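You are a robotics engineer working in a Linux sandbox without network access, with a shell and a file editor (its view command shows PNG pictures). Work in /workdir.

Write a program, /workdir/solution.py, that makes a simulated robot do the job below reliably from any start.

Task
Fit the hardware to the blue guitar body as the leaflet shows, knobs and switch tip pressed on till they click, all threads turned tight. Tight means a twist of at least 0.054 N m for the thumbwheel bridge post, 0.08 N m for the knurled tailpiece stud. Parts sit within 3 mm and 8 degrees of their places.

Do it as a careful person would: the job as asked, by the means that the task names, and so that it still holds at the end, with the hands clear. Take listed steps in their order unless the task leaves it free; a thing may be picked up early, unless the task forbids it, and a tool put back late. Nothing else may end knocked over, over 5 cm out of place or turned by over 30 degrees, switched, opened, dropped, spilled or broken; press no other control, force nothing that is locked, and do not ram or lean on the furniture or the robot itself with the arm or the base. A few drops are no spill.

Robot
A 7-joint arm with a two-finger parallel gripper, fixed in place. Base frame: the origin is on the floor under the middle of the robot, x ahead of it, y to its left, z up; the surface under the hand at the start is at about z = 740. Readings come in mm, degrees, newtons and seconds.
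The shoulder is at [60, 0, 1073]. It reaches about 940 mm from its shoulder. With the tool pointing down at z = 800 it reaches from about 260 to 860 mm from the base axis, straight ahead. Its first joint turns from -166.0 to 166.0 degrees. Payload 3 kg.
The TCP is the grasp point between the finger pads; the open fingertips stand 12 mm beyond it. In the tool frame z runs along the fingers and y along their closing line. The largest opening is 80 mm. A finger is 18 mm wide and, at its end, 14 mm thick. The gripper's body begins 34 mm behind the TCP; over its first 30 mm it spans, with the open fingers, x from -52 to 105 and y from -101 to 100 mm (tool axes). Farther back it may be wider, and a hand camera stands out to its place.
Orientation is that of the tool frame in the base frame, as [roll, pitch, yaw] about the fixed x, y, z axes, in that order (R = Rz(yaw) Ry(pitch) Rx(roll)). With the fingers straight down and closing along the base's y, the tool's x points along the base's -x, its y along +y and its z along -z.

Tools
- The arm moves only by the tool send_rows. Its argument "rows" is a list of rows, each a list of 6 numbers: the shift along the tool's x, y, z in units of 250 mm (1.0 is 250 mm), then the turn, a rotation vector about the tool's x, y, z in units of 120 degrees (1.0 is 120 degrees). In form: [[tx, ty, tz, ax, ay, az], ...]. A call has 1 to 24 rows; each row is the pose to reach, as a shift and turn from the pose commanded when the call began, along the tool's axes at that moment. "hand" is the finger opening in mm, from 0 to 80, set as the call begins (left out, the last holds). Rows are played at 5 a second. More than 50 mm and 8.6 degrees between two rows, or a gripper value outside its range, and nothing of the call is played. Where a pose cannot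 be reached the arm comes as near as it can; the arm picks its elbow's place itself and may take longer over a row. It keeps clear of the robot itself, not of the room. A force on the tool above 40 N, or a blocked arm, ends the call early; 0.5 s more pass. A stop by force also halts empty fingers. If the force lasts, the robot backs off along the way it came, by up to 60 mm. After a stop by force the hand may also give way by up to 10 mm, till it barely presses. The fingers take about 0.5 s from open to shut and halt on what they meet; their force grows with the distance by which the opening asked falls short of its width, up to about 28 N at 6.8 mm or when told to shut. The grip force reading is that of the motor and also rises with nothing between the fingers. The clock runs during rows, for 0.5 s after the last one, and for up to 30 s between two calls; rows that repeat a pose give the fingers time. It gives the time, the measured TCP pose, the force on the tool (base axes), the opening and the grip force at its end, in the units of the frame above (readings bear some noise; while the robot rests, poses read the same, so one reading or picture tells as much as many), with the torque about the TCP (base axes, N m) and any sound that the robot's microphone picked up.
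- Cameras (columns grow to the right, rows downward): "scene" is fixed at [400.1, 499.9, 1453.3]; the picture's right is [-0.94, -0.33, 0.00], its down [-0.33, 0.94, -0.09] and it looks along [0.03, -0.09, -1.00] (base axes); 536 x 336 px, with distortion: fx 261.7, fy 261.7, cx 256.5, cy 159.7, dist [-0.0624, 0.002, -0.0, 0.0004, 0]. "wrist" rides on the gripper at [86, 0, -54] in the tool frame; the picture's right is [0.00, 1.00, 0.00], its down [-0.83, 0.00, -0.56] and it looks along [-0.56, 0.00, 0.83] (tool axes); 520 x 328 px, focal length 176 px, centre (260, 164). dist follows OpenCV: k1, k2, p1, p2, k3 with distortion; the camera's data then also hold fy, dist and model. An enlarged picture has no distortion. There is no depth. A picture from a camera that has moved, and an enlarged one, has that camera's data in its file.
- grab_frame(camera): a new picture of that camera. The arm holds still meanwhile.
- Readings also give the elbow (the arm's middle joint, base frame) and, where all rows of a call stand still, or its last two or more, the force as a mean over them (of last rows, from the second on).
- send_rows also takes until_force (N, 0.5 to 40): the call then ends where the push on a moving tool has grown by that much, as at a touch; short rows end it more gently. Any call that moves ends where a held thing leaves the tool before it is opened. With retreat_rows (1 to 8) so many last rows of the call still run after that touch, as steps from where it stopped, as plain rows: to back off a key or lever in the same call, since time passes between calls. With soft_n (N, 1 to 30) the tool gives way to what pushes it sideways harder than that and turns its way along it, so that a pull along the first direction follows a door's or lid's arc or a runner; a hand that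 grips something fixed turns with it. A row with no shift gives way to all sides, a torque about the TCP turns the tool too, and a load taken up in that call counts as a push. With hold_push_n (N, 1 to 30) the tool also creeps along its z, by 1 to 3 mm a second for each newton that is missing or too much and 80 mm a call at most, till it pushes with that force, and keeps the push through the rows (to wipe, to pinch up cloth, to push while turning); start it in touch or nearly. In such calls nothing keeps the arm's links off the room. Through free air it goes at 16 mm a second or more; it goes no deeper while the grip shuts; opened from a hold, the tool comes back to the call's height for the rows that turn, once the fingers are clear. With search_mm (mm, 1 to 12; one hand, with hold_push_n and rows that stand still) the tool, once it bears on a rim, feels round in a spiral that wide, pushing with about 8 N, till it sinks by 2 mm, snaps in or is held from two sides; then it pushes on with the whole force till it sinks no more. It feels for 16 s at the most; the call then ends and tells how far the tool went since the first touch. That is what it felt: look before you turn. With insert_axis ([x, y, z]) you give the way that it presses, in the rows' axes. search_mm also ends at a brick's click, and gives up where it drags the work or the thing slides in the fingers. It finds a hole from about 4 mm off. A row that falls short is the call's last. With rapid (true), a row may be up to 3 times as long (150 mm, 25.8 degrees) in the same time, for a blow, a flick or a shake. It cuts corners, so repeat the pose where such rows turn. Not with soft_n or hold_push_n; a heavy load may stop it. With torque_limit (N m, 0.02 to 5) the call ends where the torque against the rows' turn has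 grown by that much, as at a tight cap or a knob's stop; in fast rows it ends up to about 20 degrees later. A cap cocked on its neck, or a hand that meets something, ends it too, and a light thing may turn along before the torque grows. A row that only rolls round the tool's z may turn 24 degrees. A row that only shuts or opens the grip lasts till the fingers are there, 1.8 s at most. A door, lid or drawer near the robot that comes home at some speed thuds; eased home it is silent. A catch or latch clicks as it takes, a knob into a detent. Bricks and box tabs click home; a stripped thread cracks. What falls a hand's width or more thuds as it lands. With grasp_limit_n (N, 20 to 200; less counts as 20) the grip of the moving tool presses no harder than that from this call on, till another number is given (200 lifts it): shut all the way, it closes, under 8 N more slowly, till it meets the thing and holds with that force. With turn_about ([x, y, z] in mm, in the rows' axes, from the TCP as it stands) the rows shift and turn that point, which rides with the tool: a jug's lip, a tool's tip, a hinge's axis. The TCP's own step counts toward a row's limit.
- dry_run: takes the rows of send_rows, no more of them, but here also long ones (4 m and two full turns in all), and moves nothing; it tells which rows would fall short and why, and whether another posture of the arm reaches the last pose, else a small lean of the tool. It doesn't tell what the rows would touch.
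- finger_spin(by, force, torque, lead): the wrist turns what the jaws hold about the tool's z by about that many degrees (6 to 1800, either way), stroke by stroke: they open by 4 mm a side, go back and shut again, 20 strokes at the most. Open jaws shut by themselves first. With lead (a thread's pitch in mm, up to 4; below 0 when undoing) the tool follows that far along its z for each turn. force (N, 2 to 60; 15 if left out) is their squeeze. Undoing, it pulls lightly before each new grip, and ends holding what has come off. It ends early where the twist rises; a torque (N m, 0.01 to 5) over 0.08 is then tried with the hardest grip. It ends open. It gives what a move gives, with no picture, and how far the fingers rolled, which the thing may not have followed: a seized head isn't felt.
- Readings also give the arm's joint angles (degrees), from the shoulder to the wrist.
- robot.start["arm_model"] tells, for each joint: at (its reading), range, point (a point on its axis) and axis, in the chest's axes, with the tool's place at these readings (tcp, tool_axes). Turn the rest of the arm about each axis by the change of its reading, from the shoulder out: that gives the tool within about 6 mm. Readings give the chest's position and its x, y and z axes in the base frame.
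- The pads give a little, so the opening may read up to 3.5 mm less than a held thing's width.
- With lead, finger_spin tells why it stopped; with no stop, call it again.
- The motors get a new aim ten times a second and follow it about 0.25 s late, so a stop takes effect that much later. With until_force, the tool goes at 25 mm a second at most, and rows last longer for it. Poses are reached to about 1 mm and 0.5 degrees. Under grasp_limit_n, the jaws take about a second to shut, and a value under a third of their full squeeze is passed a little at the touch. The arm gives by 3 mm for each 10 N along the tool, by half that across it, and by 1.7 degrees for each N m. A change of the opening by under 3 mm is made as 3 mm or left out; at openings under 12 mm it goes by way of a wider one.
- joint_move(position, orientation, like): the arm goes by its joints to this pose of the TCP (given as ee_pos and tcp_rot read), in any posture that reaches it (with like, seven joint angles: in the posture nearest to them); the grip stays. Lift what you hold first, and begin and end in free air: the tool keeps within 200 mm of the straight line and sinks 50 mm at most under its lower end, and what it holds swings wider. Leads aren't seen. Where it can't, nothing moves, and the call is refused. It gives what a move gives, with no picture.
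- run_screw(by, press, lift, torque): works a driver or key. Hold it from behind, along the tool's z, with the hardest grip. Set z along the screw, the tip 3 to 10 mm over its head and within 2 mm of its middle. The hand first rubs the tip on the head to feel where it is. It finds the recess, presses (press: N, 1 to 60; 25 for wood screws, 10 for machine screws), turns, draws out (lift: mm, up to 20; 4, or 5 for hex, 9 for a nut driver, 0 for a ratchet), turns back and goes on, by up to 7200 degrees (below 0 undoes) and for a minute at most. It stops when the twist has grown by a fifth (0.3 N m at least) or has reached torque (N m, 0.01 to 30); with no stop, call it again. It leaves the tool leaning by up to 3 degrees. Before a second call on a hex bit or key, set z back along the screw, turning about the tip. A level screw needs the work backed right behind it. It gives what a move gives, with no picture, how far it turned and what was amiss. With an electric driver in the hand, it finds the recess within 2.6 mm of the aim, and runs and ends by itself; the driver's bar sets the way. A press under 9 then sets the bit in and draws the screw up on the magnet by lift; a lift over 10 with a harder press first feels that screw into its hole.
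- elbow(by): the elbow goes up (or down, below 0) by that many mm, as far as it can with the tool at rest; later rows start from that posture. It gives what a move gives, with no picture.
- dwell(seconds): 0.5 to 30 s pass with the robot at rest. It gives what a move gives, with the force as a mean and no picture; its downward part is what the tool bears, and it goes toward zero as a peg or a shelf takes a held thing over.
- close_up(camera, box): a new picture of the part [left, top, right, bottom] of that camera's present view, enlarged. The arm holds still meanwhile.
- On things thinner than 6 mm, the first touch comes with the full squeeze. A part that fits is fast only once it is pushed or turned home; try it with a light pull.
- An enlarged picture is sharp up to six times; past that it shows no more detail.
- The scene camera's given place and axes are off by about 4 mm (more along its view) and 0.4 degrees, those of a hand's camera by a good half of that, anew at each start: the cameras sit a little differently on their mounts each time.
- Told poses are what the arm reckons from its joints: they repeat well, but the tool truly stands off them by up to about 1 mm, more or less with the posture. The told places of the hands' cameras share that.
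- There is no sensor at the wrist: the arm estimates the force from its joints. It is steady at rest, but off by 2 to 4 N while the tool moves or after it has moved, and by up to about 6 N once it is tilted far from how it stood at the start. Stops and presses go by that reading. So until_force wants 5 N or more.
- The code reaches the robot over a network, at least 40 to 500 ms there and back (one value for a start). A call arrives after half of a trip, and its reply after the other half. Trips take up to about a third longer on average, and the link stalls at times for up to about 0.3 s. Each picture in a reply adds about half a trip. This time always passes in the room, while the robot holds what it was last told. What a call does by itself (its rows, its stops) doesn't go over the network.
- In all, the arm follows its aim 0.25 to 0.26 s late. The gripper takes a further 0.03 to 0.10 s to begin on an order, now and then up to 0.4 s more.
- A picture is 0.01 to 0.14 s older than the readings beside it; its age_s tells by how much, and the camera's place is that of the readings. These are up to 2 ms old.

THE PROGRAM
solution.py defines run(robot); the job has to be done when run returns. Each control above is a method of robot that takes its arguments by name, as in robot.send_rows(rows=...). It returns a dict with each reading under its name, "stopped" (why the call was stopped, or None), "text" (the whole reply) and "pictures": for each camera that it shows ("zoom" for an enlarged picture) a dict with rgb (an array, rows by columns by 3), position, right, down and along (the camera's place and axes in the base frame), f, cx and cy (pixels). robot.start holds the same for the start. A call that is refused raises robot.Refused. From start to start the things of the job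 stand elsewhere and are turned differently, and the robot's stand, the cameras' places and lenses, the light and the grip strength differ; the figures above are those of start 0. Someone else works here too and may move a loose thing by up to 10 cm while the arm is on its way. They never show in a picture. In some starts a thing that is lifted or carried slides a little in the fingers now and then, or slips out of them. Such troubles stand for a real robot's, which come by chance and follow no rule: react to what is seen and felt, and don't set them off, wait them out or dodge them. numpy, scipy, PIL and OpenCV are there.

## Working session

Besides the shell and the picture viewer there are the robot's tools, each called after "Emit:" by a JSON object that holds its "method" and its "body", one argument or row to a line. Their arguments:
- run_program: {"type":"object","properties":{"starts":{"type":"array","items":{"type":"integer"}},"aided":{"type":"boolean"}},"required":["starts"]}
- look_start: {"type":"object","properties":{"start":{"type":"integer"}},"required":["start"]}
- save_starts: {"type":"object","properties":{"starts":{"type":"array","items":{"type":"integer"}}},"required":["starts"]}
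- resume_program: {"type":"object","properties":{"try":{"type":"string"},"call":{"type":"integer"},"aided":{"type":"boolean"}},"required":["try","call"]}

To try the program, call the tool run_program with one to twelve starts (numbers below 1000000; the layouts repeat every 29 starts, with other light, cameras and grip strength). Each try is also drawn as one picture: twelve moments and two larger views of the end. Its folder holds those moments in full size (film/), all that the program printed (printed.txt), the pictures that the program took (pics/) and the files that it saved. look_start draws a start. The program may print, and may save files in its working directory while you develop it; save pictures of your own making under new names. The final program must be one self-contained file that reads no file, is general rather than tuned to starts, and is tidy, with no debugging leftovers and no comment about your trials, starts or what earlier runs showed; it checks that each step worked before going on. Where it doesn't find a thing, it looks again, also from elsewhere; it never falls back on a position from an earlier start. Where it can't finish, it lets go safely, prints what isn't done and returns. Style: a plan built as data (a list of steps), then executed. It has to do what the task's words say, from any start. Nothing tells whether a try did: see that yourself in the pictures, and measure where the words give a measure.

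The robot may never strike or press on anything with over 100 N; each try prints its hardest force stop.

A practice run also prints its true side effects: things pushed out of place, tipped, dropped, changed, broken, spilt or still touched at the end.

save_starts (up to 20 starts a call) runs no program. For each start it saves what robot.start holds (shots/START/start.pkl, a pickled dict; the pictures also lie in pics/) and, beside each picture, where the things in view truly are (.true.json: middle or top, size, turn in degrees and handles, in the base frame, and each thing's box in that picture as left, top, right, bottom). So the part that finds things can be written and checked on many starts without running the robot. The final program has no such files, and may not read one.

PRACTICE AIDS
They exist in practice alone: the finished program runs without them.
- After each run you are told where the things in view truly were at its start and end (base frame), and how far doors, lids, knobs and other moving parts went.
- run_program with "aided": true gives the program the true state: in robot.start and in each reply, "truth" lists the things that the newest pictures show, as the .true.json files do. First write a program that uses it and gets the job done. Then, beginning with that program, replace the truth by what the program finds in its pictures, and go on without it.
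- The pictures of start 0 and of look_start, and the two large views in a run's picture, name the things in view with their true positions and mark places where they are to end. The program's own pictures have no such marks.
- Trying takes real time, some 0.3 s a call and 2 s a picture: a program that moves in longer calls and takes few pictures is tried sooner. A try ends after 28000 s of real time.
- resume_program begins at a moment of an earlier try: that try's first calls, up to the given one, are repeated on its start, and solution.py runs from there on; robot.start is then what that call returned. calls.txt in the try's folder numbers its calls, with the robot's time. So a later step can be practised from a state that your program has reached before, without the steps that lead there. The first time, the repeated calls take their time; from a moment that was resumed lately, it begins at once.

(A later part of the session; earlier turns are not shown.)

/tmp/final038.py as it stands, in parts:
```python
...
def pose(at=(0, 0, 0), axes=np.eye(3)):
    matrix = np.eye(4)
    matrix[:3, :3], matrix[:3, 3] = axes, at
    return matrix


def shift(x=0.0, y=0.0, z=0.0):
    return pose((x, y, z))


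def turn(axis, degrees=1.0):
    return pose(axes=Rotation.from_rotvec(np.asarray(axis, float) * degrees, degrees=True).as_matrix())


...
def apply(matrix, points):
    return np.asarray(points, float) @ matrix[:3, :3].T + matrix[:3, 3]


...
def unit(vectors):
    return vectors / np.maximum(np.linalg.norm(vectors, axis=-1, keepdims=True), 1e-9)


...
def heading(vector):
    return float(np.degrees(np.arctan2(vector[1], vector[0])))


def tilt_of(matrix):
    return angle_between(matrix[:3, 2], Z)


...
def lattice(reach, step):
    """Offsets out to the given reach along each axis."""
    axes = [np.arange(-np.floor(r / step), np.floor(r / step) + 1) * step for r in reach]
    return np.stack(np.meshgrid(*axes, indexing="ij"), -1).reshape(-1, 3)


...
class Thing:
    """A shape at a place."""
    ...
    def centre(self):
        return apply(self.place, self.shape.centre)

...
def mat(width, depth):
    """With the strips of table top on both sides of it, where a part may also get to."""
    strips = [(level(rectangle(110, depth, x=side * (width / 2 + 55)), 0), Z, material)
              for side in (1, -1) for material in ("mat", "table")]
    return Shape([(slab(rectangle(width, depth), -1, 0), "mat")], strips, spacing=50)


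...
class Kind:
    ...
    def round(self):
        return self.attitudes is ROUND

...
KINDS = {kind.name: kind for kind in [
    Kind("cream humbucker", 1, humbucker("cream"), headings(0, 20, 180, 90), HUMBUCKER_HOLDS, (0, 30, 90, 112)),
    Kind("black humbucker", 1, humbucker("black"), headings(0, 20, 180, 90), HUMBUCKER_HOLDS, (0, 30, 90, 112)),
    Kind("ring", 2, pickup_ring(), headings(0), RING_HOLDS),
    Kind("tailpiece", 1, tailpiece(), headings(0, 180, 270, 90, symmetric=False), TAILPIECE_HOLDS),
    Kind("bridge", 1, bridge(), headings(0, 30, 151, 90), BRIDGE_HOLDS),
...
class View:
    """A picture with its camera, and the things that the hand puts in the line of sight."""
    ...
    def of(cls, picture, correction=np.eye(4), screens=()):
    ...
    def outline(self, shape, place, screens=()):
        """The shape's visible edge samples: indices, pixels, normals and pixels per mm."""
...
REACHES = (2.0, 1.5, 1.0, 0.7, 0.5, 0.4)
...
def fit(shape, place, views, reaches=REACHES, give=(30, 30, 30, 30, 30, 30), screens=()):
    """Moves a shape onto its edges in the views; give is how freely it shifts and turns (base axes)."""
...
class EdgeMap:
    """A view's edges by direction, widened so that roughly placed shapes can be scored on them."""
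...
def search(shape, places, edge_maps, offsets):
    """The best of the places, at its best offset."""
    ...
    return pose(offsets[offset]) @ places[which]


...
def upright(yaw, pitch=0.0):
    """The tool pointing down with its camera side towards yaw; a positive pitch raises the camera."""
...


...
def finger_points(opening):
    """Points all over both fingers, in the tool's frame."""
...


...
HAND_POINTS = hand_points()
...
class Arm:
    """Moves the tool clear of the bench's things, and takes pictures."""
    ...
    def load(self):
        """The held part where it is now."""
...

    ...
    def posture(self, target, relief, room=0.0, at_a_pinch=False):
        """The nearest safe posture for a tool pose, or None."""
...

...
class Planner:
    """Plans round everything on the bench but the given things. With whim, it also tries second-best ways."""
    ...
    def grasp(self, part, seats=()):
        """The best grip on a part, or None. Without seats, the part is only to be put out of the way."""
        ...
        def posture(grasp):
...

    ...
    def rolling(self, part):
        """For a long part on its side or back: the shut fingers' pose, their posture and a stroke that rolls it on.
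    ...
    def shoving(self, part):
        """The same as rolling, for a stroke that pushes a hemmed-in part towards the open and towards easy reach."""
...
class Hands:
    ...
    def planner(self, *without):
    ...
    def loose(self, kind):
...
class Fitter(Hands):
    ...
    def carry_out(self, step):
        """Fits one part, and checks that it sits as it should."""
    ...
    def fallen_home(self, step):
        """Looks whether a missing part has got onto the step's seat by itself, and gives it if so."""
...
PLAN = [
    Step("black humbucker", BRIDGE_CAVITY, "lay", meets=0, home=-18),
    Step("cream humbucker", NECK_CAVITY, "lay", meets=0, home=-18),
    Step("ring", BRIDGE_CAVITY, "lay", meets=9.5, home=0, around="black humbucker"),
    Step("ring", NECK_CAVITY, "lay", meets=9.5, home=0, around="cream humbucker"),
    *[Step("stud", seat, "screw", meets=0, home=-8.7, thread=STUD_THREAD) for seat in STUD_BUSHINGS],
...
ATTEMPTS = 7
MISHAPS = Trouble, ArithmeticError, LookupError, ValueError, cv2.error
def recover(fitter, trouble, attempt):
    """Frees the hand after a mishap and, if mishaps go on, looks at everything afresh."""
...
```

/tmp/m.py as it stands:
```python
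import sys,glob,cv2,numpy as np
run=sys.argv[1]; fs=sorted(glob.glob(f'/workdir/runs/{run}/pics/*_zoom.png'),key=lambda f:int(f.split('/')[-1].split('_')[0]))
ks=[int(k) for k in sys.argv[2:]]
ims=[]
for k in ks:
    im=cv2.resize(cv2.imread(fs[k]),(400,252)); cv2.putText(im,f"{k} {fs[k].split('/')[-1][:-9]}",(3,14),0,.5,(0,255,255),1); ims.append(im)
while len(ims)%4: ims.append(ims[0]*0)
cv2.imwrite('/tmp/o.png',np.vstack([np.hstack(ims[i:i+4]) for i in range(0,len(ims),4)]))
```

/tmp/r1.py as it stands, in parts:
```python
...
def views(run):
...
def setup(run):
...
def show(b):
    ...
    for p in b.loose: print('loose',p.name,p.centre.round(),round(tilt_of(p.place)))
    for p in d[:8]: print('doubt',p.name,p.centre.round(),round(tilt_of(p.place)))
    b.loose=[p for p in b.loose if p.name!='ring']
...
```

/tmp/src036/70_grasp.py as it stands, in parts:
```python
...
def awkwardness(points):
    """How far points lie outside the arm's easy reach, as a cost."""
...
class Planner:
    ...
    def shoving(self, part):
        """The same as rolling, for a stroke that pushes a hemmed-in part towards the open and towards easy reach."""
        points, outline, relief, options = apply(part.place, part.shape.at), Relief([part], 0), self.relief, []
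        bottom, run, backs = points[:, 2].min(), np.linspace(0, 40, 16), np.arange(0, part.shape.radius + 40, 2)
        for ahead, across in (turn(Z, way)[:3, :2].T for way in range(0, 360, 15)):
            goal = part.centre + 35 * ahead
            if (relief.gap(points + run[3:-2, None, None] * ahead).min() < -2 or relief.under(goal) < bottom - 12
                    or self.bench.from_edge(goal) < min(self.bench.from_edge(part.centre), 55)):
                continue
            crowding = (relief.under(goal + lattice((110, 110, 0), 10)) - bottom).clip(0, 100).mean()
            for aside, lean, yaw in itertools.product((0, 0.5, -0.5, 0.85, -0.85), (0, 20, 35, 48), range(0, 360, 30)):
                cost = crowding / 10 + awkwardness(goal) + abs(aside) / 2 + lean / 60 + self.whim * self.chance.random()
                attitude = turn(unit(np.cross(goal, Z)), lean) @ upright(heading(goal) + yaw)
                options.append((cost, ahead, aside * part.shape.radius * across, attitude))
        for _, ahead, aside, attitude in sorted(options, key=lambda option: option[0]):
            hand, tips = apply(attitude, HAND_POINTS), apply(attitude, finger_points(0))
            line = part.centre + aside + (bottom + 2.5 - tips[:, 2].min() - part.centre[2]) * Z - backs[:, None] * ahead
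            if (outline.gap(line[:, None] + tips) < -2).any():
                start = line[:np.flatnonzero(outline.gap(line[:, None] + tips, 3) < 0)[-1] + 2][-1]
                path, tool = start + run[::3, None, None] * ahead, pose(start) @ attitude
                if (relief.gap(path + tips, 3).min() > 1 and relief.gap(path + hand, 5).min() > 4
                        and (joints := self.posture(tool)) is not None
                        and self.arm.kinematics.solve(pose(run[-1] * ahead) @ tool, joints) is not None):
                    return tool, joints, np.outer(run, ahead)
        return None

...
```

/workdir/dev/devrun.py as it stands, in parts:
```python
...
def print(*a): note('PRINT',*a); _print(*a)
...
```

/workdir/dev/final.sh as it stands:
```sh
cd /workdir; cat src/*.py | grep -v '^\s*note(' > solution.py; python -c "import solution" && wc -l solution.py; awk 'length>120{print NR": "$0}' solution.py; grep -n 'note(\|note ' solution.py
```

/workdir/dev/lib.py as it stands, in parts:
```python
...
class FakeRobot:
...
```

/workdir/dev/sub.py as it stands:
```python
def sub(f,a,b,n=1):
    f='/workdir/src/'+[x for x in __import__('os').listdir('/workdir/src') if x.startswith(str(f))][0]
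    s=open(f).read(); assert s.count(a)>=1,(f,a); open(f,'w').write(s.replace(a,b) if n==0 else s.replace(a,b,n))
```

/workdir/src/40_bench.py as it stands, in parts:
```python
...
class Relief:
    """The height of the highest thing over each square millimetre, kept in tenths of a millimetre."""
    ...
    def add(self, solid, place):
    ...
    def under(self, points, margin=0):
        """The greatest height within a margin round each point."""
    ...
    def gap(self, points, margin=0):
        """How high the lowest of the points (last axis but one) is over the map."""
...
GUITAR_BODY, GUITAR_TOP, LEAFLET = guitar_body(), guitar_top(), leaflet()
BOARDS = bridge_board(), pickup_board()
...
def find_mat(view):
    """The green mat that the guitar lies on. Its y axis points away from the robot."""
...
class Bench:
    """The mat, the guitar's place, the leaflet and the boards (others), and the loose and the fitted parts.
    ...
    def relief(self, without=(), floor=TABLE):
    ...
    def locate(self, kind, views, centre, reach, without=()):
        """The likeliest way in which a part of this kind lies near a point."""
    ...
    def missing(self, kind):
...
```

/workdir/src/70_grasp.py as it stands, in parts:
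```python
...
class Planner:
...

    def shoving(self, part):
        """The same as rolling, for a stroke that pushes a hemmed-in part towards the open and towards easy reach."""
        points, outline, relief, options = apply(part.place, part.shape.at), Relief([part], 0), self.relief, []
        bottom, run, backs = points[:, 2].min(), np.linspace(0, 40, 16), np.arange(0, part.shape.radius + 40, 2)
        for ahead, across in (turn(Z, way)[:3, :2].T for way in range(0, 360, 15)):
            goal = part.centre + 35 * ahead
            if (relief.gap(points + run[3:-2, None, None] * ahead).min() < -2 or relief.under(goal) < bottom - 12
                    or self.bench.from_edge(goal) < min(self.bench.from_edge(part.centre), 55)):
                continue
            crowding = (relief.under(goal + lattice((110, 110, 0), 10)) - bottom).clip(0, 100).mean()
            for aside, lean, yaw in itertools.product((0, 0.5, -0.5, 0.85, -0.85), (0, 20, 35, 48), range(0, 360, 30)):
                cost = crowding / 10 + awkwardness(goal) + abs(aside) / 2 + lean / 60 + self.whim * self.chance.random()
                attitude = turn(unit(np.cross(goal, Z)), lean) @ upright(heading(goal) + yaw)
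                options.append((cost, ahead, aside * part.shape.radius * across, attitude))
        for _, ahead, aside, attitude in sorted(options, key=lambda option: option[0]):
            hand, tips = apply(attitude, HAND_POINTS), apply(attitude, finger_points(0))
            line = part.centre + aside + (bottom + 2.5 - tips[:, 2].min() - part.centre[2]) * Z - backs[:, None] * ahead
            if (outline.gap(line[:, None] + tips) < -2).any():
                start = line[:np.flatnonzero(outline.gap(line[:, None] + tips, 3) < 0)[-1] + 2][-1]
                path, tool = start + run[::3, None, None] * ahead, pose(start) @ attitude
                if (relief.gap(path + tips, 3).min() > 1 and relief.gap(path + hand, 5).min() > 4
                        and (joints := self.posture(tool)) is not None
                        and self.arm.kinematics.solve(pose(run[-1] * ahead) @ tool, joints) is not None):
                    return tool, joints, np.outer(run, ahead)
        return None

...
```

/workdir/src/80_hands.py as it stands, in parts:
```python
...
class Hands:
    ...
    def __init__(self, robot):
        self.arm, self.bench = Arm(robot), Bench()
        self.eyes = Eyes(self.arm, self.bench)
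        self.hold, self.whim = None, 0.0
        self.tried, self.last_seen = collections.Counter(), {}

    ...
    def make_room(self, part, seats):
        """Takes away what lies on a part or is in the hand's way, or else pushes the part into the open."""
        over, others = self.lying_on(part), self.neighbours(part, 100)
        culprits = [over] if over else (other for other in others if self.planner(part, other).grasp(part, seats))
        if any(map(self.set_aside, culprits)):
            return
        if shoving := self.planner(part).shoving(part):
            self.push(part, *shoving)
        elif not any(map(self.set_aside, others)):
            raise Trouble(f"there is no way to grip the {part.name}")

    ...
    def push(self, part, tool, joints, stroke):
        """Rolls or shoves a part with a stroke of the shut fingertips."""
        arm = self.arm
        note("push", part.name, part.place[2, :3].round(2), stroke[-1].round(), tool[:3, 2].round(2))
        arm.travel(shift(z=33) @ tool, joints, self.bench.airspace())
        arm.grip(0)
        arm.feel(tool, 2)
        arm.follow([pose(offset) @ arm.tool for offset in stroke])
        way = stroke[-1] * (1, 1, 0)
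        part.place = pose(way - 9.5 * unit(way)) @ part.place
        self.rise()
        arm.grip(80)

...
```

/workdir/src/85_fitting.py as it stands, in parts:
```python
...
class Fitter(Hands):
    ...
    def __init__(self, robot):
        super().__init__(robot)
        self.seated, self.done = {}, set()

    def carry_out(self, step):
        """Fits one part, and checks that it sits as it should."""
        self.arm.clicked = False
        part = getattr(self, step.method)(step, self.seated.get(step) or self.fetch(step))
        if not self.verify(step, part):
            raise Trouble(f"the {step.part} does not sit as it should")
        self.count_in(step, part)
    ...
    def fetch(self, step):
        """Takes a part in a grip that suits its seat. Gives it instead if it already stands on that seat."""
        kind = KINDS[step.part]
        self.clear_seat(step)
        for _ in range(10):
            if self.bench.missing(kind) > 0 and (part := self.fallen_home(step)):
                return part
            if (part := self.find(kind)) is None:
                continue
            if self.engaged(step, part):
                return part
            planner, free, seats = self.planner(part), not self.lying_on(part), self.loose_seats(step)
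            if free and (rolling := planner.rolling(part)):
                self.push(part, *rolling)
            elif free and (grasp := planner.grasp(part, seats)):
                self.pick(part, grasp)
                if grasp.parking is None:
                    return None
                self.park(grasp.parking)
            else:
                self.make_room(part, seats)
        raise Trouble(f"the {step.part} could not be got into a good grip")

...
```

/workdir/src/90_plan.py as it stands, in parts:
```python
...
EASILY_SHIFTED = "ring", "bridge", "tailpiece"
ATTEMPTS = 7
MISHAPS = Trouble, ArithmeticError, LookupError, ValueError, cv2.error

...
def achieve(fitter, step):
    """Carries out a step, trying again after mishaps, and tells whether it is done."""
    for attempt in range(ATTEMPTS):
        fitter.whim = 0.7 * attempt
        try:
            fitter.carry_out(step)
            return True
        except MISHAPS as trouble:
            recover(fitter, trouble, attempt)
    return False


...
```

View /tmp/o.png

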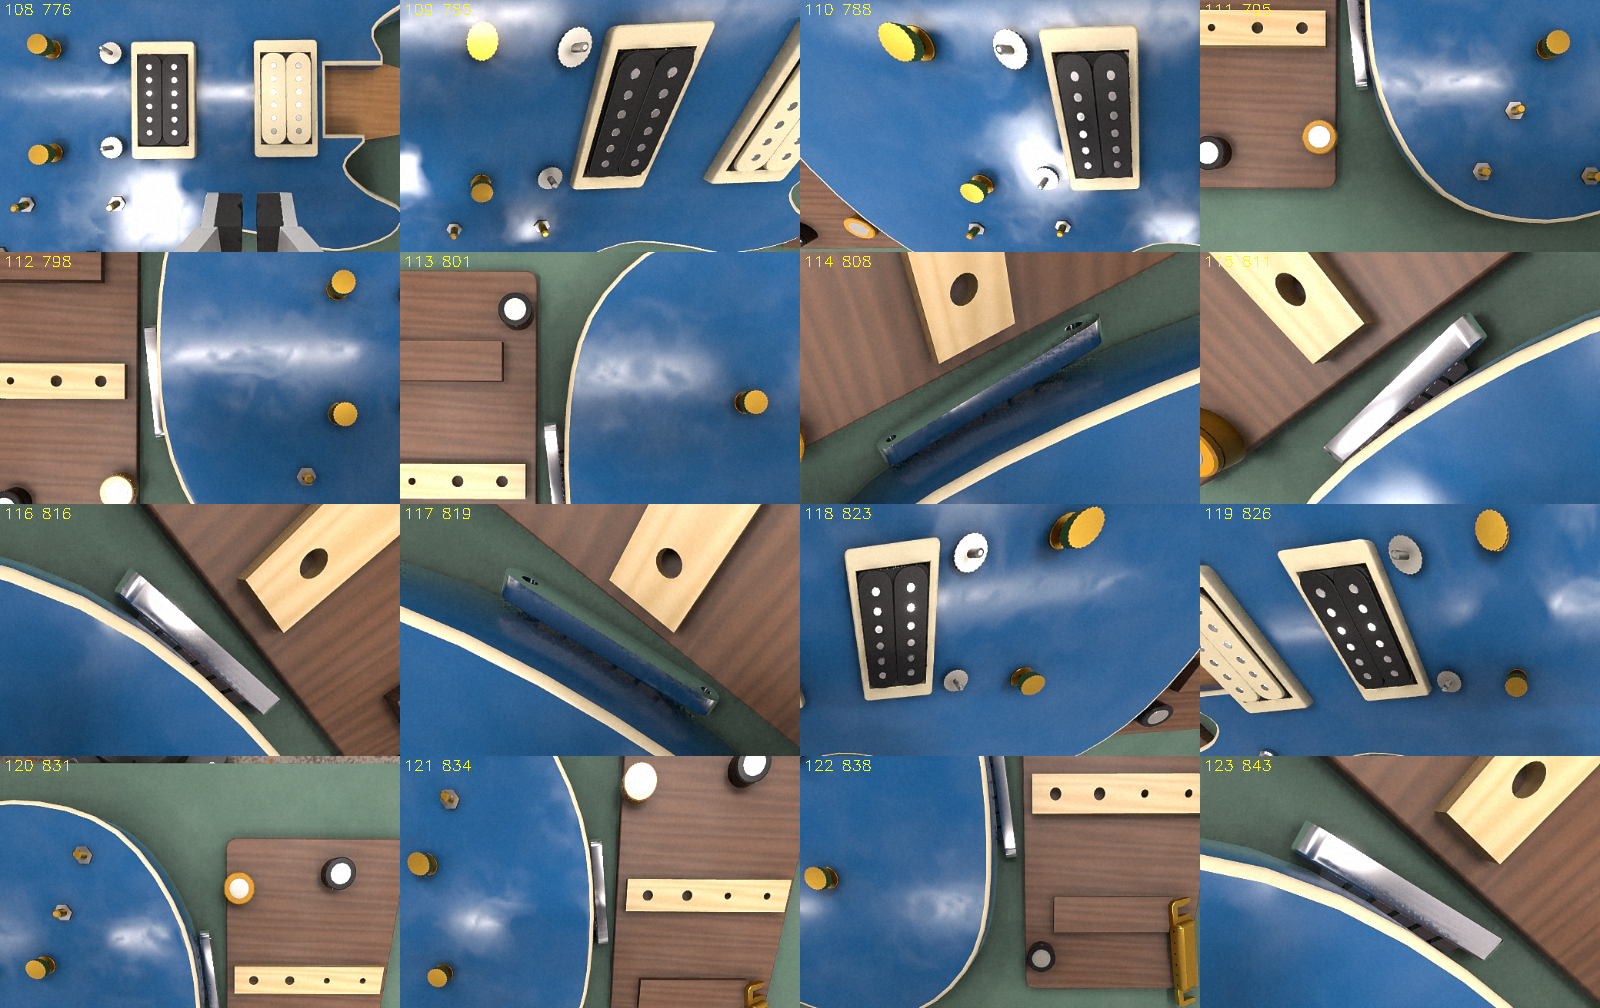

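```bash
cd /workdir; cat > /tmp/r3.py <<'E'
__name__='x'; exec(open('/tmp/r1.py').read())
V,b=setup('038_start652'); show(b)
marks,screens=GUITAR_TOP,[]
vs=[V(107),V(108)]
b.guitar=fit(marks,search(marks,[b.guitar@turn(Z,y) for y in range(-3,4)],[EdgeMap(v,b.guitar[:3,3],1.5) for v in vs],lattice((12,12,0),1.0)),vs,(3,*REACHES),(9,9,9,.01,.01,3)); print(b.guitar[:3,3])
for n,c in (('gold knob',(392,251,749)),('black knob',(381,332,749)),('black knob',(600,253,749))): b.loose.append(Thing(KINDS[n].shape,shift(*c),n))
K=KINDS['bridge']; P=lambda s:s and (s.part.centre.round(1),round(tilt_of(s.part.place)),round(heading(s.part.place[:3,1])),np.round([s.area,s.edges,s.merit],2))
s=b.locate(K,[V(k) for k in(111,112,113)],np.array([495,225,747.]),(16,16,10)); print('scan',P(s)); c=s.part.centre
for ks in ((114,115),(114,115,116,117),(115,116),(123,124)):
    s2=b.locate(K,[V(k) for k in ks],c,(11,11,10)); print(ks,P(s2))
pickle.dump((b.mat.place,b.guitar,[t.place for t in b.others],s.part.place),open('/tmp/b652.pkl','wb'))
arm=Arm(FakeRobot(st)); part=s.part; b.loose.append(part)
pl=Planner(arm,b,[part]); t=time.time()
print('roll',pl.rolling(part) is not None,'grasp',pl.grasp(part) is not None,'shove',pl.shoving(part) is not None,time.time()-t)
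E
OMP_NUM_THREADS=1 timeout 200 python /tmp/r3.py & 
grep -n "close_up" runs/038_start560/calls.txt | awk '{printf "%s:%d ", NR-1, $2}' | cut -c1-1500; python /tmp/m.py 038_start560 $(seq 56 4 148); wait
```

```text
0:12 1:13 2:15 3:26 4:28 5:35 6:42 7:49 8:54 9:64 10:72 11:75 12:78 13:81 14:84 15:94 16:97 17:101 18:104 19:109 20:146 21:149 22:158 23:175 24:179 25:181 26:193 27:196 28:203 29:205 30:217 31:230 32:234 33:235 34:249 35:252 36:260 37:263 38:269 39:283 40:287 41:289 42:302 43:305 44:314 45:318 46:328 47:344 48:348 49:350 50:362 51:365 52:371 53:374 54:381 55:389 56:393 57:398 58:402 59:409 60:412 61:420 62:423 63:433 64:440 65:443 66:453 67:471 68:475 69:476 70:644 71:647 72:653 73:655 74:660 75:664 76:670 77:673 78:678 79:693 80:696 81:702 82:705 83:712 84:715 85:718 86:731 87:734 88:740 89:743 90:749 91:752 92:756 93:770 94:773 95:779 96:782 97:788 98:791 99:795 100:809 101:812 102:817 103:820 104:826 105:829 106:835 107:839 108:844 109:857 110:860 111:866 112:869 113:876 114:879 115:886 116:889 117:893 118:907 119:910 120:915 121:918 122:926 123:929 124:933 125:936 126:939 127:943 128:949 129:953 130:957 131:960 132:963 133:967 134:970 135:973 136:976 137:985 138:989 139:993 140:1006 141:1008 142:1011 143:1015 144:1020 145:1032 146:1037 147:1040 148:1051 149:1054 150:1057 151:1060 152:1086 153:1089 154:1103 155:1122 156:1134 157:1137 158:1144 159:1160 160:1174 161:1177 162:1184 163:1199 164:1203 165:1205 166:1367 167:1369 168:1377 169:1381 170:1387 171:1407 172:1411 173:1412 174:1573 175:1576 176:1583 177:1586 178:1596 179:1618 180:1622 181:1623 182:1773 183:1775 184:1785 185:1788 186:1795 187:1803 188:1815 189:1818 190:1826 191:1829 192:1837 193:1871 194:1879 195:1892 196
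mat [633. -36. 740.] -90 [968. 661.] guitar [491.  -2. 784.]
leaflet  [730.  -1. 740.] -91
board 1 [ 474. -325.  740.] -94
board 0 [490. 311. 740.] -90
[492.1111205    1.00380059 784.26162346]
scan (array([474.4, 224.7, 745.1]), 92, 5, array([0.46, 0.59, 0.35]))
(114, 115) (array([472.6, 222.8, 757.8]), 95, 6, array([ 0.14,  0.45, -0.08]))
(114, 115, 116, 117) (array([471.2, 221.5, 748.1]), 133, 6, array([ 0.09,  0.37, -0.25]))
(115, 116) (array([471.3, 222.9, 749. ]), 90, 6, array([0.51, 0.39, 0.26]))
(123, 124) (array([470.3, 222.1, 746.4]), 88, 6, array([0.09, 0.53, 0.01]))
roll False grasp False shove False 0.3370988368988037
```

View /tmp/o.png

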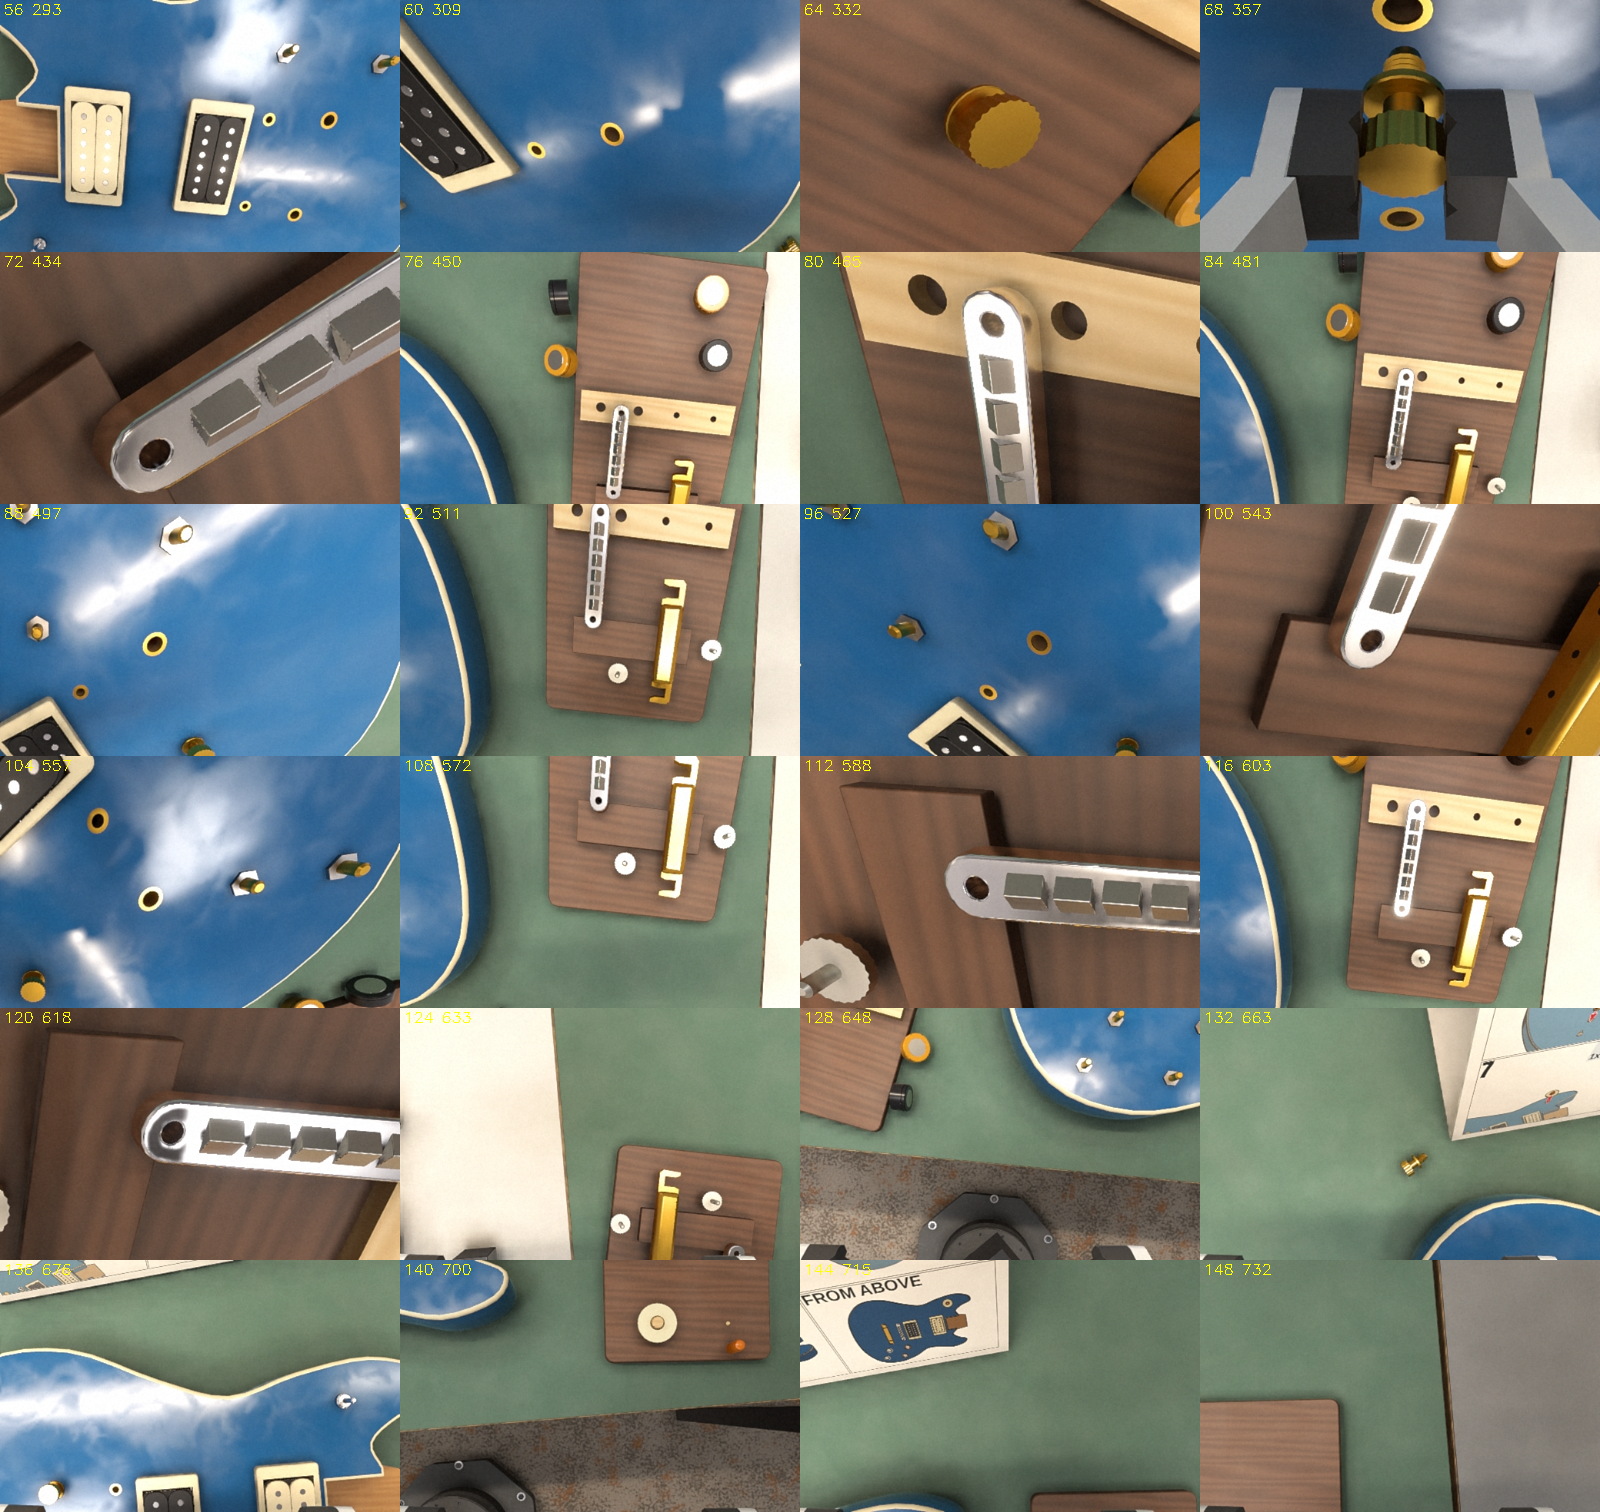

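```bash
cd /workdir; for f in runs/0[123]*/notes.txt; do awk -v f=$f '/STEP/{t=substr($3,2); if($5!=s){ if(s!="") print t-t0, s, f; s=$5; t0=t}}' $f; done 2>/dev/null | sort -rn | head -8
cat > /tmp/r4.py <<'E'
__name__='x'; exec(open('/tmp/r1.py').read())
new=greenish
def old(rgb):
    red, green, blue = np.moveaxis(rgb.astype(float), -1, 0)
    return (green > 1.02 * red + 2) & (green > 1.02 * blue + 2)
d=lambda t:np.r_[t.place[:2,3],heading(t.place[:3,0]),np.ptp(t.shape.solids[0].points,axis=0)[:2]].round().astype(int)
seen=set(); n=0
for r in sorted(glob.glob('/workdir/runs/0[23]*_start*'))[::-1]:
    run=r.split('/')[-1]; s=run.split('start')[1]
    if s in seen or not glob.glob(r+'/pics/*_zoom.png'): continue
    seen.add(s); n+=1
    for name,v in (('scene',View.of(load(r+'/pics/000_scene.png'))),('hand',views(run)(0))):
        out=[]
        for g in (old,new):
            greenish=g; out.append((d(find_mat(v)),np.median(v.rgb[g(v.rgb)],axis=0)))
        if np.abs(out[0][0]-out[1][0]).max()>15 or np.abs(out[0][1]-out[1][1]).max()>3: print(run,name,*out[0],'|',*out[1])
print(n)
E
OMP_NUM_THREADS=1 timeout 100 python /tmp/r4.py
```

```text
1478 2 runs/029_start24/notes.txt
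821 11 runs/016_start5/notes.txt
576 15 runs/036_start242/notes.txt
483 8 runs/017_start2/notes.txt
437 5 runs/016_start3/notes.txt
427 4 runs/035_start305/notes.txt
367 5 runs/017_start9/notes.txt
348 5 runs/017_start16/notes.txt
038_start621 hand [ 600    4  -90 1037  673] [ 78. 101.  87.] | [600 -31 -90 966 672] [76. 99. 85.]
037_start335 scene [ 410 -333 -141 1179  647] [ 90. 118. 101.] | [ 375 -417 -136  972  628] [ 88. 113.  98.]
037_start274 scene [ 359  418  -50 1050  570] [ 91. 117. 101.] | [399 375 -50 925 561] [ 85. 110.  95.]
37
```

```bash
cd /workdir; python - <<'E'
exec(open('/workdir/dev/sub.py').read())
sub(85,"""        self.seated, self.done = {}, set()

""","""        self.seated, self.done = {}, set()
        self.deadline = np.inf

    @property
    def overdue(self):
        return self.arm.reading["t"] > self.deadline

""")
sub(85,"""        for _ in range(10):
            if self.bench.missing(kind) > 0 and (part := self.fallen_home(step)):
""","""        for _ in range(10):
            if self.overdue:
                break
            if self.bench.missing(kind) > 0 and (part := self.fallen_home(step)):
""")
sub(90,"ATTEMPTS = 7\n","ATTEMPTS, SECONDS_PER_STEP = 7, 1800\n")
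sub(90,"""    for attempt in range(ATTEMPTS):
        fitter.whim = 0.7 * attempt
        try:
            fitter.carry_out(step)
            return True
        except MISHAPS as trouble:
            recover(fitter, trouble, attempt)
    return False
""","""    fitter.deadline = fitter.arm.reading["t"] + SECONDS_PER_STEP
    for attempt in range(ATTEMPTS):
        fitter.whim = 0.7 * attempt
        try:
            fitter.carry_out(step)
            return True
        except MISHAPS as trouble:
            recover(fitter, trouble, attempt)
        if fitter.overdue:
            break
    return False
""")
E
sh dev/final.sh; python /tmp/unused.py; sed -i 's/for p in d\[:8\]/for p in d[:3]/' /tmp/r1.py; OMP_NUM_THREADS=1 timeout 150 python /tmp/r1.py
```

```text
2659 solution.py
mat [600. -31. 740.] -90 [966. 672.] guitar [468.  -3. 784.]
leaflet  [662. -24. 740.] -86
board 1 [ 433. -328.  740.] -89
board 0 [439. 335. 740.] -90
35.05467867851257
loose ring [ 509. -404.  750.] 11
loose ring [ 520. -277.  749.] 0
loose cream humbucker [ 397. -295.  761.] 0
loose bridge [542. 261. 753.] 0
loose tailpiece [498. 352. 761.] 0
loose black humbucker [ 402. -400.  761.] 0
loose washer [ 325. -303.  756.] 0
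loose gold knob [469. 292. 754.] 0
loose gold knob [563. 417. 752.] 48
loose black knob [381. 294. 755.] 0
loose black knob [328. 264. 753.] 0
loose post [335. 404. 760.] 0
loose post [385. 391. 759.] 0
loose tip [ 292. -421.  746.] 0
loose stud [343. 304. 758.] 0
loose stud [288. 330. 749.] 0
doubt tailpiece [ 383. -307.  783.] 153
doubt bridge [ 397. -403.  765.] 158
[509, -405, 752] (array([ 509., -404.,  750.]), 29, np.float64(0.9525553627964269), np.float64(0.8571725206657805), np.float64(1.8642435270489346))
[520, -277, 752] (array([ 520., -277.,  749.]), 100, np.float64(0.8794123010826214), np.float64(0.8810415749195389), np.float64(1.6073603827829321))
```

```bash
cd /workdir; cat > /tmp/r5.py <<'E'
__name__='x'; exec(open('/tmp/r1.py').read())
M,G,O,B=pickle.load(open('/tmp/b652.pkl','rb'))
def bench():
    b=Bench(); b.mat=Thing(mat(968,661),M); b.guitar=G; b.others=[Thing(s,p,n) for s,p,n in zip((LEAFLET,BOARDS[1],BOARDS[0]),O,('leaflet','board','board'))]
    for s in PLAN[:8]: b.fitted.append(Thing(KINDS[s.part].shape,G@shift(*s.seat,s.home),s.part))
    return b
arm=Arm(FakeRobot(st))
def lying(n,x,y,tilt,yaw):
    sh=KINDS[n].shape; A=turn(Z,yaw)@turn(Y,tilt); P=shift(x,y,0)@A@pose(-sh.centre); P[2,3]+=740-apply(P,sh.corners)[:,2].min(); return Thing(sh,P,n)
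for n,x,y,tilt,yaw in [('bridge',471,223.5,90,95),('bridge',471,224.5,0,93),('stud',491,226,90,0),('post',491,226,49,0),('gold knob',440,223,90,90),('gold knob',410,221,0,0),('tip',491,225,90,0)]:
    b=bench(); part=lying(n,x,y,tilt,yaw); b.loose.append(part); out=[]; t=time.time()
    for k in range(6):
        pl=Planner(arm,b,[part])
        if pl.rolling(part): out.append('roll'); break
        if pl.grasp(part): out.append('grasp'); break
        s=pl.shoving(part)
        if not s: out.append('STUCK'); break
        way=s[2][-1]*(1,1,0); part.place=pose(way-9.5*unit(way))@part.place; out.append('shove%s'%part.centre[:2].round())
    print(n,tilt,out,round(time.time()-t,1),flush=True)
E
OMP_NUM_THREADS=1 timeout 150 python /tmp/r5.py
```

```text
bridge 90 ['STUCK'] 0.5
bridge 0 ['STUCK'] 0.5
stud 90 ['STUCK'] 1.0
post 49 ['STUCK'] 1.8
gold knob 90 ['grasp'] 1.8
gold knob 0 ['grasp'] 0.9
tip 90 ['STUCK'] 0.8
```

```bash
cd /workdir; cp src/70_grasp.py /tmp/70_old.py; python - <<'E'
exec(open('/workdir/dev/sub.py').read())
sub(70,'''        """The same as rolling, for a stroke that pushes a hemmed-in part towards the open and towards easy reach."""
''','''        """The same as rolling, for a stroke that pushes a hemmed-in part towards the open and towards easy reach.

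        Where the fingertips have no room at its foot, as between the guitar and a board, they push it higher up.
        """
''')
sub(70,'''        for ahead, across in (turn(Z, way)[:3, :2].T for way in range(0, 360, 15)):
''','''        asides = 5, -5, *(part.shape.radius * np.array([0, 0.5, -0.5, 0.85, -0.85]))
        for ahead, across in ((self.bench.guitar @ turn(Z, way))[:3, :2].T for way in range(0, 360, 15)):
''')
sub(70,'''            for aside, lean, yaw in itertools.product((0, 0.5, -0.5, 0.85, -0.85), (0, 20, 35, 48), range(0, 360, 30)):
                cost = crowding / 10 + awkwardness(goal) + abs(aside) / 2 + lean / 60 + self.whim * self.chance.random()
                attitude = turn(unit(np.cross(goal, Z)), lean) @ upright(heading(goal) + yaw)
                options.append((cost, ahead, aside * part.shape.radius * across, attitude))
        for _, ahead, aside, attitude in sorted(options, key=lambda option: option[0]):
            hand, tips = apply(attitude, HAND_POINTS), apply(attitude, finger_points(0))
            line = part.centre + aside + (bottom + 2.5 - tips[:, 2].min() - part.centre[2]) * Z - backs[:, None] * ahead
''','''            for lean, yaw in itertools.product((0, 20, 35, 48), range(0, 360, 30)):
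                attitude = turn(unit(np.cross(goal, Z)), lean) @ upright(heading(ahead) + yaw)
                for aside, height in itertools.product(asides, (2.5, 10.5)):
                    cost = crowding / 10 + awkwardness(goal) + abs(aside) / part.shape.radius / 2 + lean / 60 + height
                    offset = aside * across + (bottom + height - part.centre[2]) * Z
                    options.append((cost + self.whim * self.chance.random(), ahead, offset, attitude))
        for _, ahead, offset, attitude in sorted(options, key=lambda option: option[0]):
            hand, tips = apply(attitude, HAND_POINTS), apply(attitude, finger_points(0))
            line = part.centre + offset - tips[:, 2].min() * Z - backs[:, None] * ahead
''')
E
OMP_NUM_THREADS=1 timeout 150 python /tmp/r5.py
```

```text
bridge 90 ['STUCK'] 0.9
bridge 0 ['STUCK'] 0.8
stud 90 ['STUCK'] 1.6
post 49 ['STUCK'] 1.9
gold knob 90 ['grasp'] 1.7
gold knob 0 ['grasp'] 0.9
tip 90 ['STUCK'] 1.1
```

```bash
cd /workdir; cat > /tmp/r6.py <<'E'
src=open('/tmp/r5.py').read().split("for n,x,y,tilt,yaw in")[0]; exec(src)
for n,x,y,tilt,yaw in [('bridge',471,223.5,90,95),('stud',491,226,90,0)]:
    b=bench(); part=lying(n,x,y,tilt,yaw); b.loose.append(part); pl=Planner(arm,b,[part]); relief=pl.relief
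    print([ (yy,relief.under(np.array([x,yy,0.]))) for yy in range(212,242,2)])
    points=apply(part.place,part.shape.at); run=np.linspace(0,40,16); outline=Relief([part],0); bottom=points[:,2].min(); backs=np.arange(0, part.shape.radius + 40, 2)
    for way in (75,90,105,255,270,285):
        ahead,across=(b.guitar@turn(Z,way))[:3,:2].T
        print(n,ahead.round(2),'path',relief.gap(points + run[3:-2, None, None] * ahead).min().round(1), 'share',(points[:,2]-relief.under(points+30*ahead)<-2).mean().round(2))
        if way%90: continue
        for aside in (-8,-5,0,5,8):
          for yaw in (90,270):
            attitude=upright(heading(ahead)+yaw); hand, tips = apply(attitude, HAND_POINTS), apply(attitude, finger_points(0))
            line = part.centre + aside*across + (bottom+10.5-part.centre[2]) * Z - tips[:, 2].min() * Z - backs[:, None] * ahead
            if (outline.gap(line[:, None] + tips) < -2).any():
                start = line[:np.flatnonzero(outline.gap(line[:, None] + tips, 3) < 0)[-1] + 2][-1]
                path, tool = start + run[::3, None, None] * ahead, pose(start) @ attitude
                print('  ',aside,yaw,relief.gap(path + tips, 3).min().round(1),relief.gap(path + hand, 5).min().round(1),pl.posture(tool) is not None)
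E
OMP_NUM_THREADS=1 timeout 150 python /tmp/r6.py
```

```text
[(212, np.float64(784.3)), (214, np.float64(784.3)), (216, np.float64(784.3)), (218, np.float64(740.0)), (220, np.float64(740.0)), (222, np.float64(740.0)), (224, np.float64(740.0)), (226, np.float64(740.0)), (228, np.float64(740.0)), (230, np.float64(740.0)), (232, np.float64(740.0)), (234, np.float64(740.0)), (236, np.float64(749.1)), (238, np.float64(749.1)), (240, np.float64(749.1))]
bridge [ 0.97 -0.25 -0.  ] path -44.4 share 0.37
bridge [ 1.    0.01 -0.  ] path -44.4 share 0.11
   -8 90 -33.9 12.1 True
   -8 270 -33.9 9.5 True
   -5 90 -33.9 12.1 True
   -5 270 -33.9 9.9 True
   0 90 -33.9 12.1 True
   0 270 -33.9 10.9 True
   5 90 -12.8 12.1 True
   5 270 -12.8 12.1 True
   8 90 -4.5 12.1 True
   8 270 -4.5 12.1 True
bridge [ 0.96  0.27 -0.  ] path -9.1 share 0.2
bridge [-0.97  0.25  0.  ] path -9.1 share 0.13
bridge [-1.   -0.01  0.  ] path 0.0 share 0.0
   -8 90 -4.5 12.1 True
   -8 270 -4.5 12.1 True
   -5 90 -31.7 12.1 True
   -5 270 -31.7 12.1 True
   0 90 -33.8 12.1 True
   0 270 -33.8 12.1 True
   5 90 -33.8 12.1 True
   5 270 -33.8 12.1 True
   8 90 -33.8 12.1 True
   8 270 -33.8 12.1 True
bridge [-0.96 -0.27  0.  ] path -44.4 share 0.18
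[(212, np.float64(784.3)), (214, np.float64(784.3)), (216, np.float64(784.3)), (218, np.float64(740.0)), (220, np.float64(740.0)), (222, np.float64(740.0)), (224, np.float64(740.0)), (226, np.float64(740.0)), (228, np.float64(740.0)), (230, np.float64(740.0)), (232, np.float64(740.0)), (234, np.float64(740.0)), (236, np.float64(749.1)), (238, np.float64(749.1)), (240, np.float64(749.1))]
stud [ 0.97 -0.25 -0.  ] path -43.9 share 0.32
stud [ 1.    0.01 -0.  ] path -0.0 share 0.0
   -8 90 -33.9 12.1 True
   -8 270 -33.9 12.1 True
   -5 90 -33.9 12.1 True
   -5 270 -33.9 12.1 True
   0 90 -33.8 12.1 True
   0 270 -33.8 12.1 True
   5 90 -4.5 12.1 True
   5 270 -4.5 12.1 True
   8 90 -6.6 12.1 True
   8 270 -6.6 12.1 True
stud [ 0.96  0.27 -0.  ] path -9.1 share 0.22
stud [-0.97  0.25  0.  ] path -9.0 share 0.17
stud [-1.   -0.01  0.  ] path 0.0 share 0.0
   -8 90 -6.6 12.1 True
   -8 270 -6.6 12.1 True
   -5 90 -4.5 12.1 True
   -5 270 -4.5 12.1 True
   0 90 -33.8 12.1 True
   0 270 -33.8 12.1 True
   5 90 -33.8 12.1 True
   5 270 -33.8 12.1 True
   8 90 -33.8 12.1 True
   8 270 -33.8 12.1 True
stud [-0.96 -0.27  0.  ] path -44.3 share 0.32
```

```bash
cd /workdir; python - <<'E'
exec(open('/workdir/dev/sub.py').read())
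sub(70,'''        asides = 5, -5, *(part.shape.radius * np.array([0, 0.5, -0.5, 0.85, -0.85]))
''','''        asides = 4, -4, 8, -8, *(part.shape.radius * np.array([0, 0.5, -0.5, 0.85, -0.85]))
        core = points + 0.25 * (part.centre - points) * (1, 1, 0)
''')
sub(70,"if (relief.gap(points + run[3:-2, None, None] * ahead).min() < -2 or","if (relief.gap(core + run[3:-2, None, None] * ahead).min() < -2 or")
sub(70,"for aside, height in itertools.product(asides, (2.5, 10.5)):","for aside, (height, margin) in itertools.product(asides, ((2.5, 3), (10.5, 1))):")
sub(70,"ahead, offset, attitude))","ahead, offset, attitude, margin))")
sub(70,"for _, ahead, offset, attitude in","for _, ahead, offset, attitude, margin in")
sub(70,"relief.gap(path + tips, 3).min() > 1 and","relief.gap(path + tips, margin).min() > 1 and")
E
OMP_NUM_THREADS=1 timeout 200 python /tmp/r5.py; cat dev/exp11.py
```

```text
bridge 90 ['shove[441. 223.]', 'shove[410. 223.]', 'shove[441. 223.]', 'shove[410. 223.]', 'shove[441. 223.]', 'shove[410. 223.]'] 7.8
bridge 0 ['shove[441. 224.]', 'shove[410. 224.]', 'shove[441. 224.]', 'shove[410. 224.]', 'shove[441. 224.]', 'shove[410. 224.]'] 8.3
stud 90 ['shove[461. 226.]', 'shove[430. 225.]', 'shove[400. 225.]', 'shove[370. 217.]', 'shove[400. 225.]', 'shove[370. 217.]'] 12.0
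post 49 ['shove[461. 226.]', 'shove[430. 225.]', 'shove[400. 225.]', 'grasp'] 11.9
gold knob 90 ['grasp'] 2.3
gold knob 0 ['grasp'] 1.1
tip 90 ['STUCK'] 1.6


# ---- experiment: forced shoves ----
def _run(robot):
    F=Fitter(robot); F.eyes.get_bearings()
    step=[s for s in PLAN if s.part=='tailpiece'][0]
    for a in range(3):
        try:
            F.fetch(step); note('fetched'); F.come_clear(); break
        except Trouble as t: recover(F,t,0)
    for name in ('bridge','ring','black humbucker','gold knob','post','tip'):
        try:
            p=F.find(KINDS[name])
            if p is None: continue
            before=p.centre; S=F.planner(p).shoving(p)
            if not S: note('no shove',name); continue
            F.push(p,*S); est=p.centre; ok=F.eyes.inspect(p)
            note('shoved',name,ok,(p.centre-before).round(),(p.centre-est).round())
        except Trouble as t: recover(F,t,0)
    F.rise(80)
```

```bash
cd /workdir; python - <<'E'
exec(open('/workdir/dev/sub.py').read())
sub(70,"""                    cost = crowding / 10 + awkwardness(goal) + abs(aside) / part.shape.radius / 2 + lean / 60 + height
""","""                    cost = crowding + abs(aside) / part.shape.radius / 2 + lean / 60 + height / 20
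""")
sub(70,"""            crowding = (relief.under(goal + lattice((110, 110, 0), 10)) - bottom).clip(0, 100).mean()
""","""            crowding = awkwardness(goal) + sum(
                (relief.under(goal + lattice((far, far, 0), far / 11)) - bottom).clip(0, 100).mean() / 10
                for far in (44, 110))
""")
E
cat >> /tmp/r5.py <<'E'
E
sed -i "s/for n,x,y,tilt,yaw in \[.*\]:/for n,x,y,tilt,yaw in eval(sys.argv[1]):/" /tmp/r5.py
(OMP_NUM_THREADS=1 timeout 100 python /tmp/r5.py "[('bridge',471,223.5,90,95),('bridge',471,224.5,0,93),('stud',491,226,90,0)]" &
OMP_NUM_THREADS=1 timeout 100 python /tmp/r5.py "[('post',491,226,49,0),('stud',530,226,90,0),('tip',430,222,90,0),('bridge',560,222,0,80)]"; wait)
```

```text
bridge 90 ['shove[441. 223.]', 'shove[410. 223.]', 'shove[380. 223.]', 'grasp'] 4.0
bridge 0 ['shove[441. 224.]', 'shove[410. 224.]', 'shove[380. 224.]', 'shove[410. 224.]', 'shove[380. 224.]', 'shove[410. 224.]'] 3.7
post 49 ['shove[461. 226.]', 'shove[430. 225.]', 'shove[400. 225.]', 'grasp'] 9.3
stud 90 ['shove[461. 226.]', 'shove[430. 225.]', 'shove[400. 225.]', 'shove[369. 225.]', 'shove[400. 225.]', 'shove[369. 225.]'] 6.5
stud 90 ['shove[560. 226.]', 'shove[591. 227.]', 'shove[621. 227.]', 'shove[651. 235.]', 'grasp'] 6.2
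tip 90 ['STUCK'] 3.1
bridge 0 ['shove[590. 222.]', 'shove[621. 223.]', 'grasp'] 2.5
```

```bash
cd /workdir; python - <<'E'
exec(open('/workdir/dev/sub.py').read())
sub(70,"for aside, (height, margin) in itertools.product(asides, ((2.5, 3), (10.5, 1))):","for aside, height, margin in itertools.product(asides, (2.5, 10.5), (3, 1)):")
sub(70,"+ lean / 60 + height / 20\n","+ lean / 60 + height / 20 - margin / 3\n")
sub(70,"    def shoving(self, part):","    def shoving(self, part, last_way=np.zeros(3)):")
sub(70,"""        Where the fingertips have no room at its foot, as between the guitar and a board, they push it higher up.
""","""        Where the fingertips have no room at its foot, as between the guitar and a board, they push it higher up.
        Going back against the way of its last push is the last choice.
""")
sub(70,"crowding = awkwardness(goal) + sum(","crowding = awkwardness(goal) + 4 * (ahead @ last_way < -0.7) + sum(")
sub(80,"self.tried, self.last_seen = collections.Counter(), {}","self.tried, self.last_seen, self.last_way = collections.Counter(), {}, {}")
sub(80,"if shoving := self.planner(part).shoving(part):","if shoving := self.planner(part).shoving(part, self.last_way.get(part, np.zeros(3))):")
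sub(70,"last_way=np.zeros(3)","last_way")
sub(80,"""        way = stroke[-1] * (1, 1, 0)
        part.place = pose(way - 9.5 * unit(way)) @ part.place
""","""        way = stroke[-1] * (1, 1, 0)
        part.place, self.last_way[part] = pose(way - 9.5 * unit(way)) @ part.place, unit(way)
""")
E
sed -i "s/s=pl.shoving(part)/s=pl.shoving(part,unit(way))/; s/out=\[\]; t=time.time()/out=[]; t=time.time(); way=np.zeros(3)/; s/range(6)/range(8)/" /tmp/r5.py
(OMP_NUM_THREADS=1 timeout 150 python /tmp/r5.py "[('bridge',471,223.5,90,95),('bridge',471,224.5,0,93),('stud',491,226,90,0),('tip',491,226,90,0)]" &
OMP_NUM_THREADS=1 timeout 150 python /tmp/r5.py "[('post',491,226,49,0),('stud',530,226,90,0),('tip',430,222,90,0),('bridge',560,222,0,80),('tip',660,-130,90,0),('stud',655,100,90,0)]"; wait)
```

```text
bridge 90 ['shove[441. 223.]', 'shove[410. 223.]', 'shove[380. 223.]', 'grasp'] 7.1
post 49 ['shove[461. 226.]', 'shove[430. 225.]', 'shove[400. 225.]', 'grasp'] 12.3
bridge 0 ['shove[441. 224.]', 'shove[410. 224.]', 'shove[381. 216.]', 'shove[410. 224.]', 'shove[441. 224.]', 'shove[471. 225.]', 'shove[441. 224.]', 'shove[410. 224.]'] 10.9
stud 90 ['shove[560. 226.]', 'shove[591. 227.]', 'shove[621. 227.]', 'shove[651. 235.]', 'grasp'] 6.5
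tip 90 ['STUCK'] 5.6
stud 90 ['shove[461. 226.]', 'shove[430. 225.]', 'shove[400. 225.]', 'shove[369. 225.]', 'shove[361. 195.]', 'shove[376. 222.]', 'shove[407. 222.]', 'shove[437. 222.]'] 11.4
bridge 0 ['shove[590. 214.]', 'shove[619. 207.]', 'grasp'] 5.9
tip 90 ['grasp'] 0.8
tip 90 ['STUCK'] 2.6
stud 90 ['grasp'] 1.1
```

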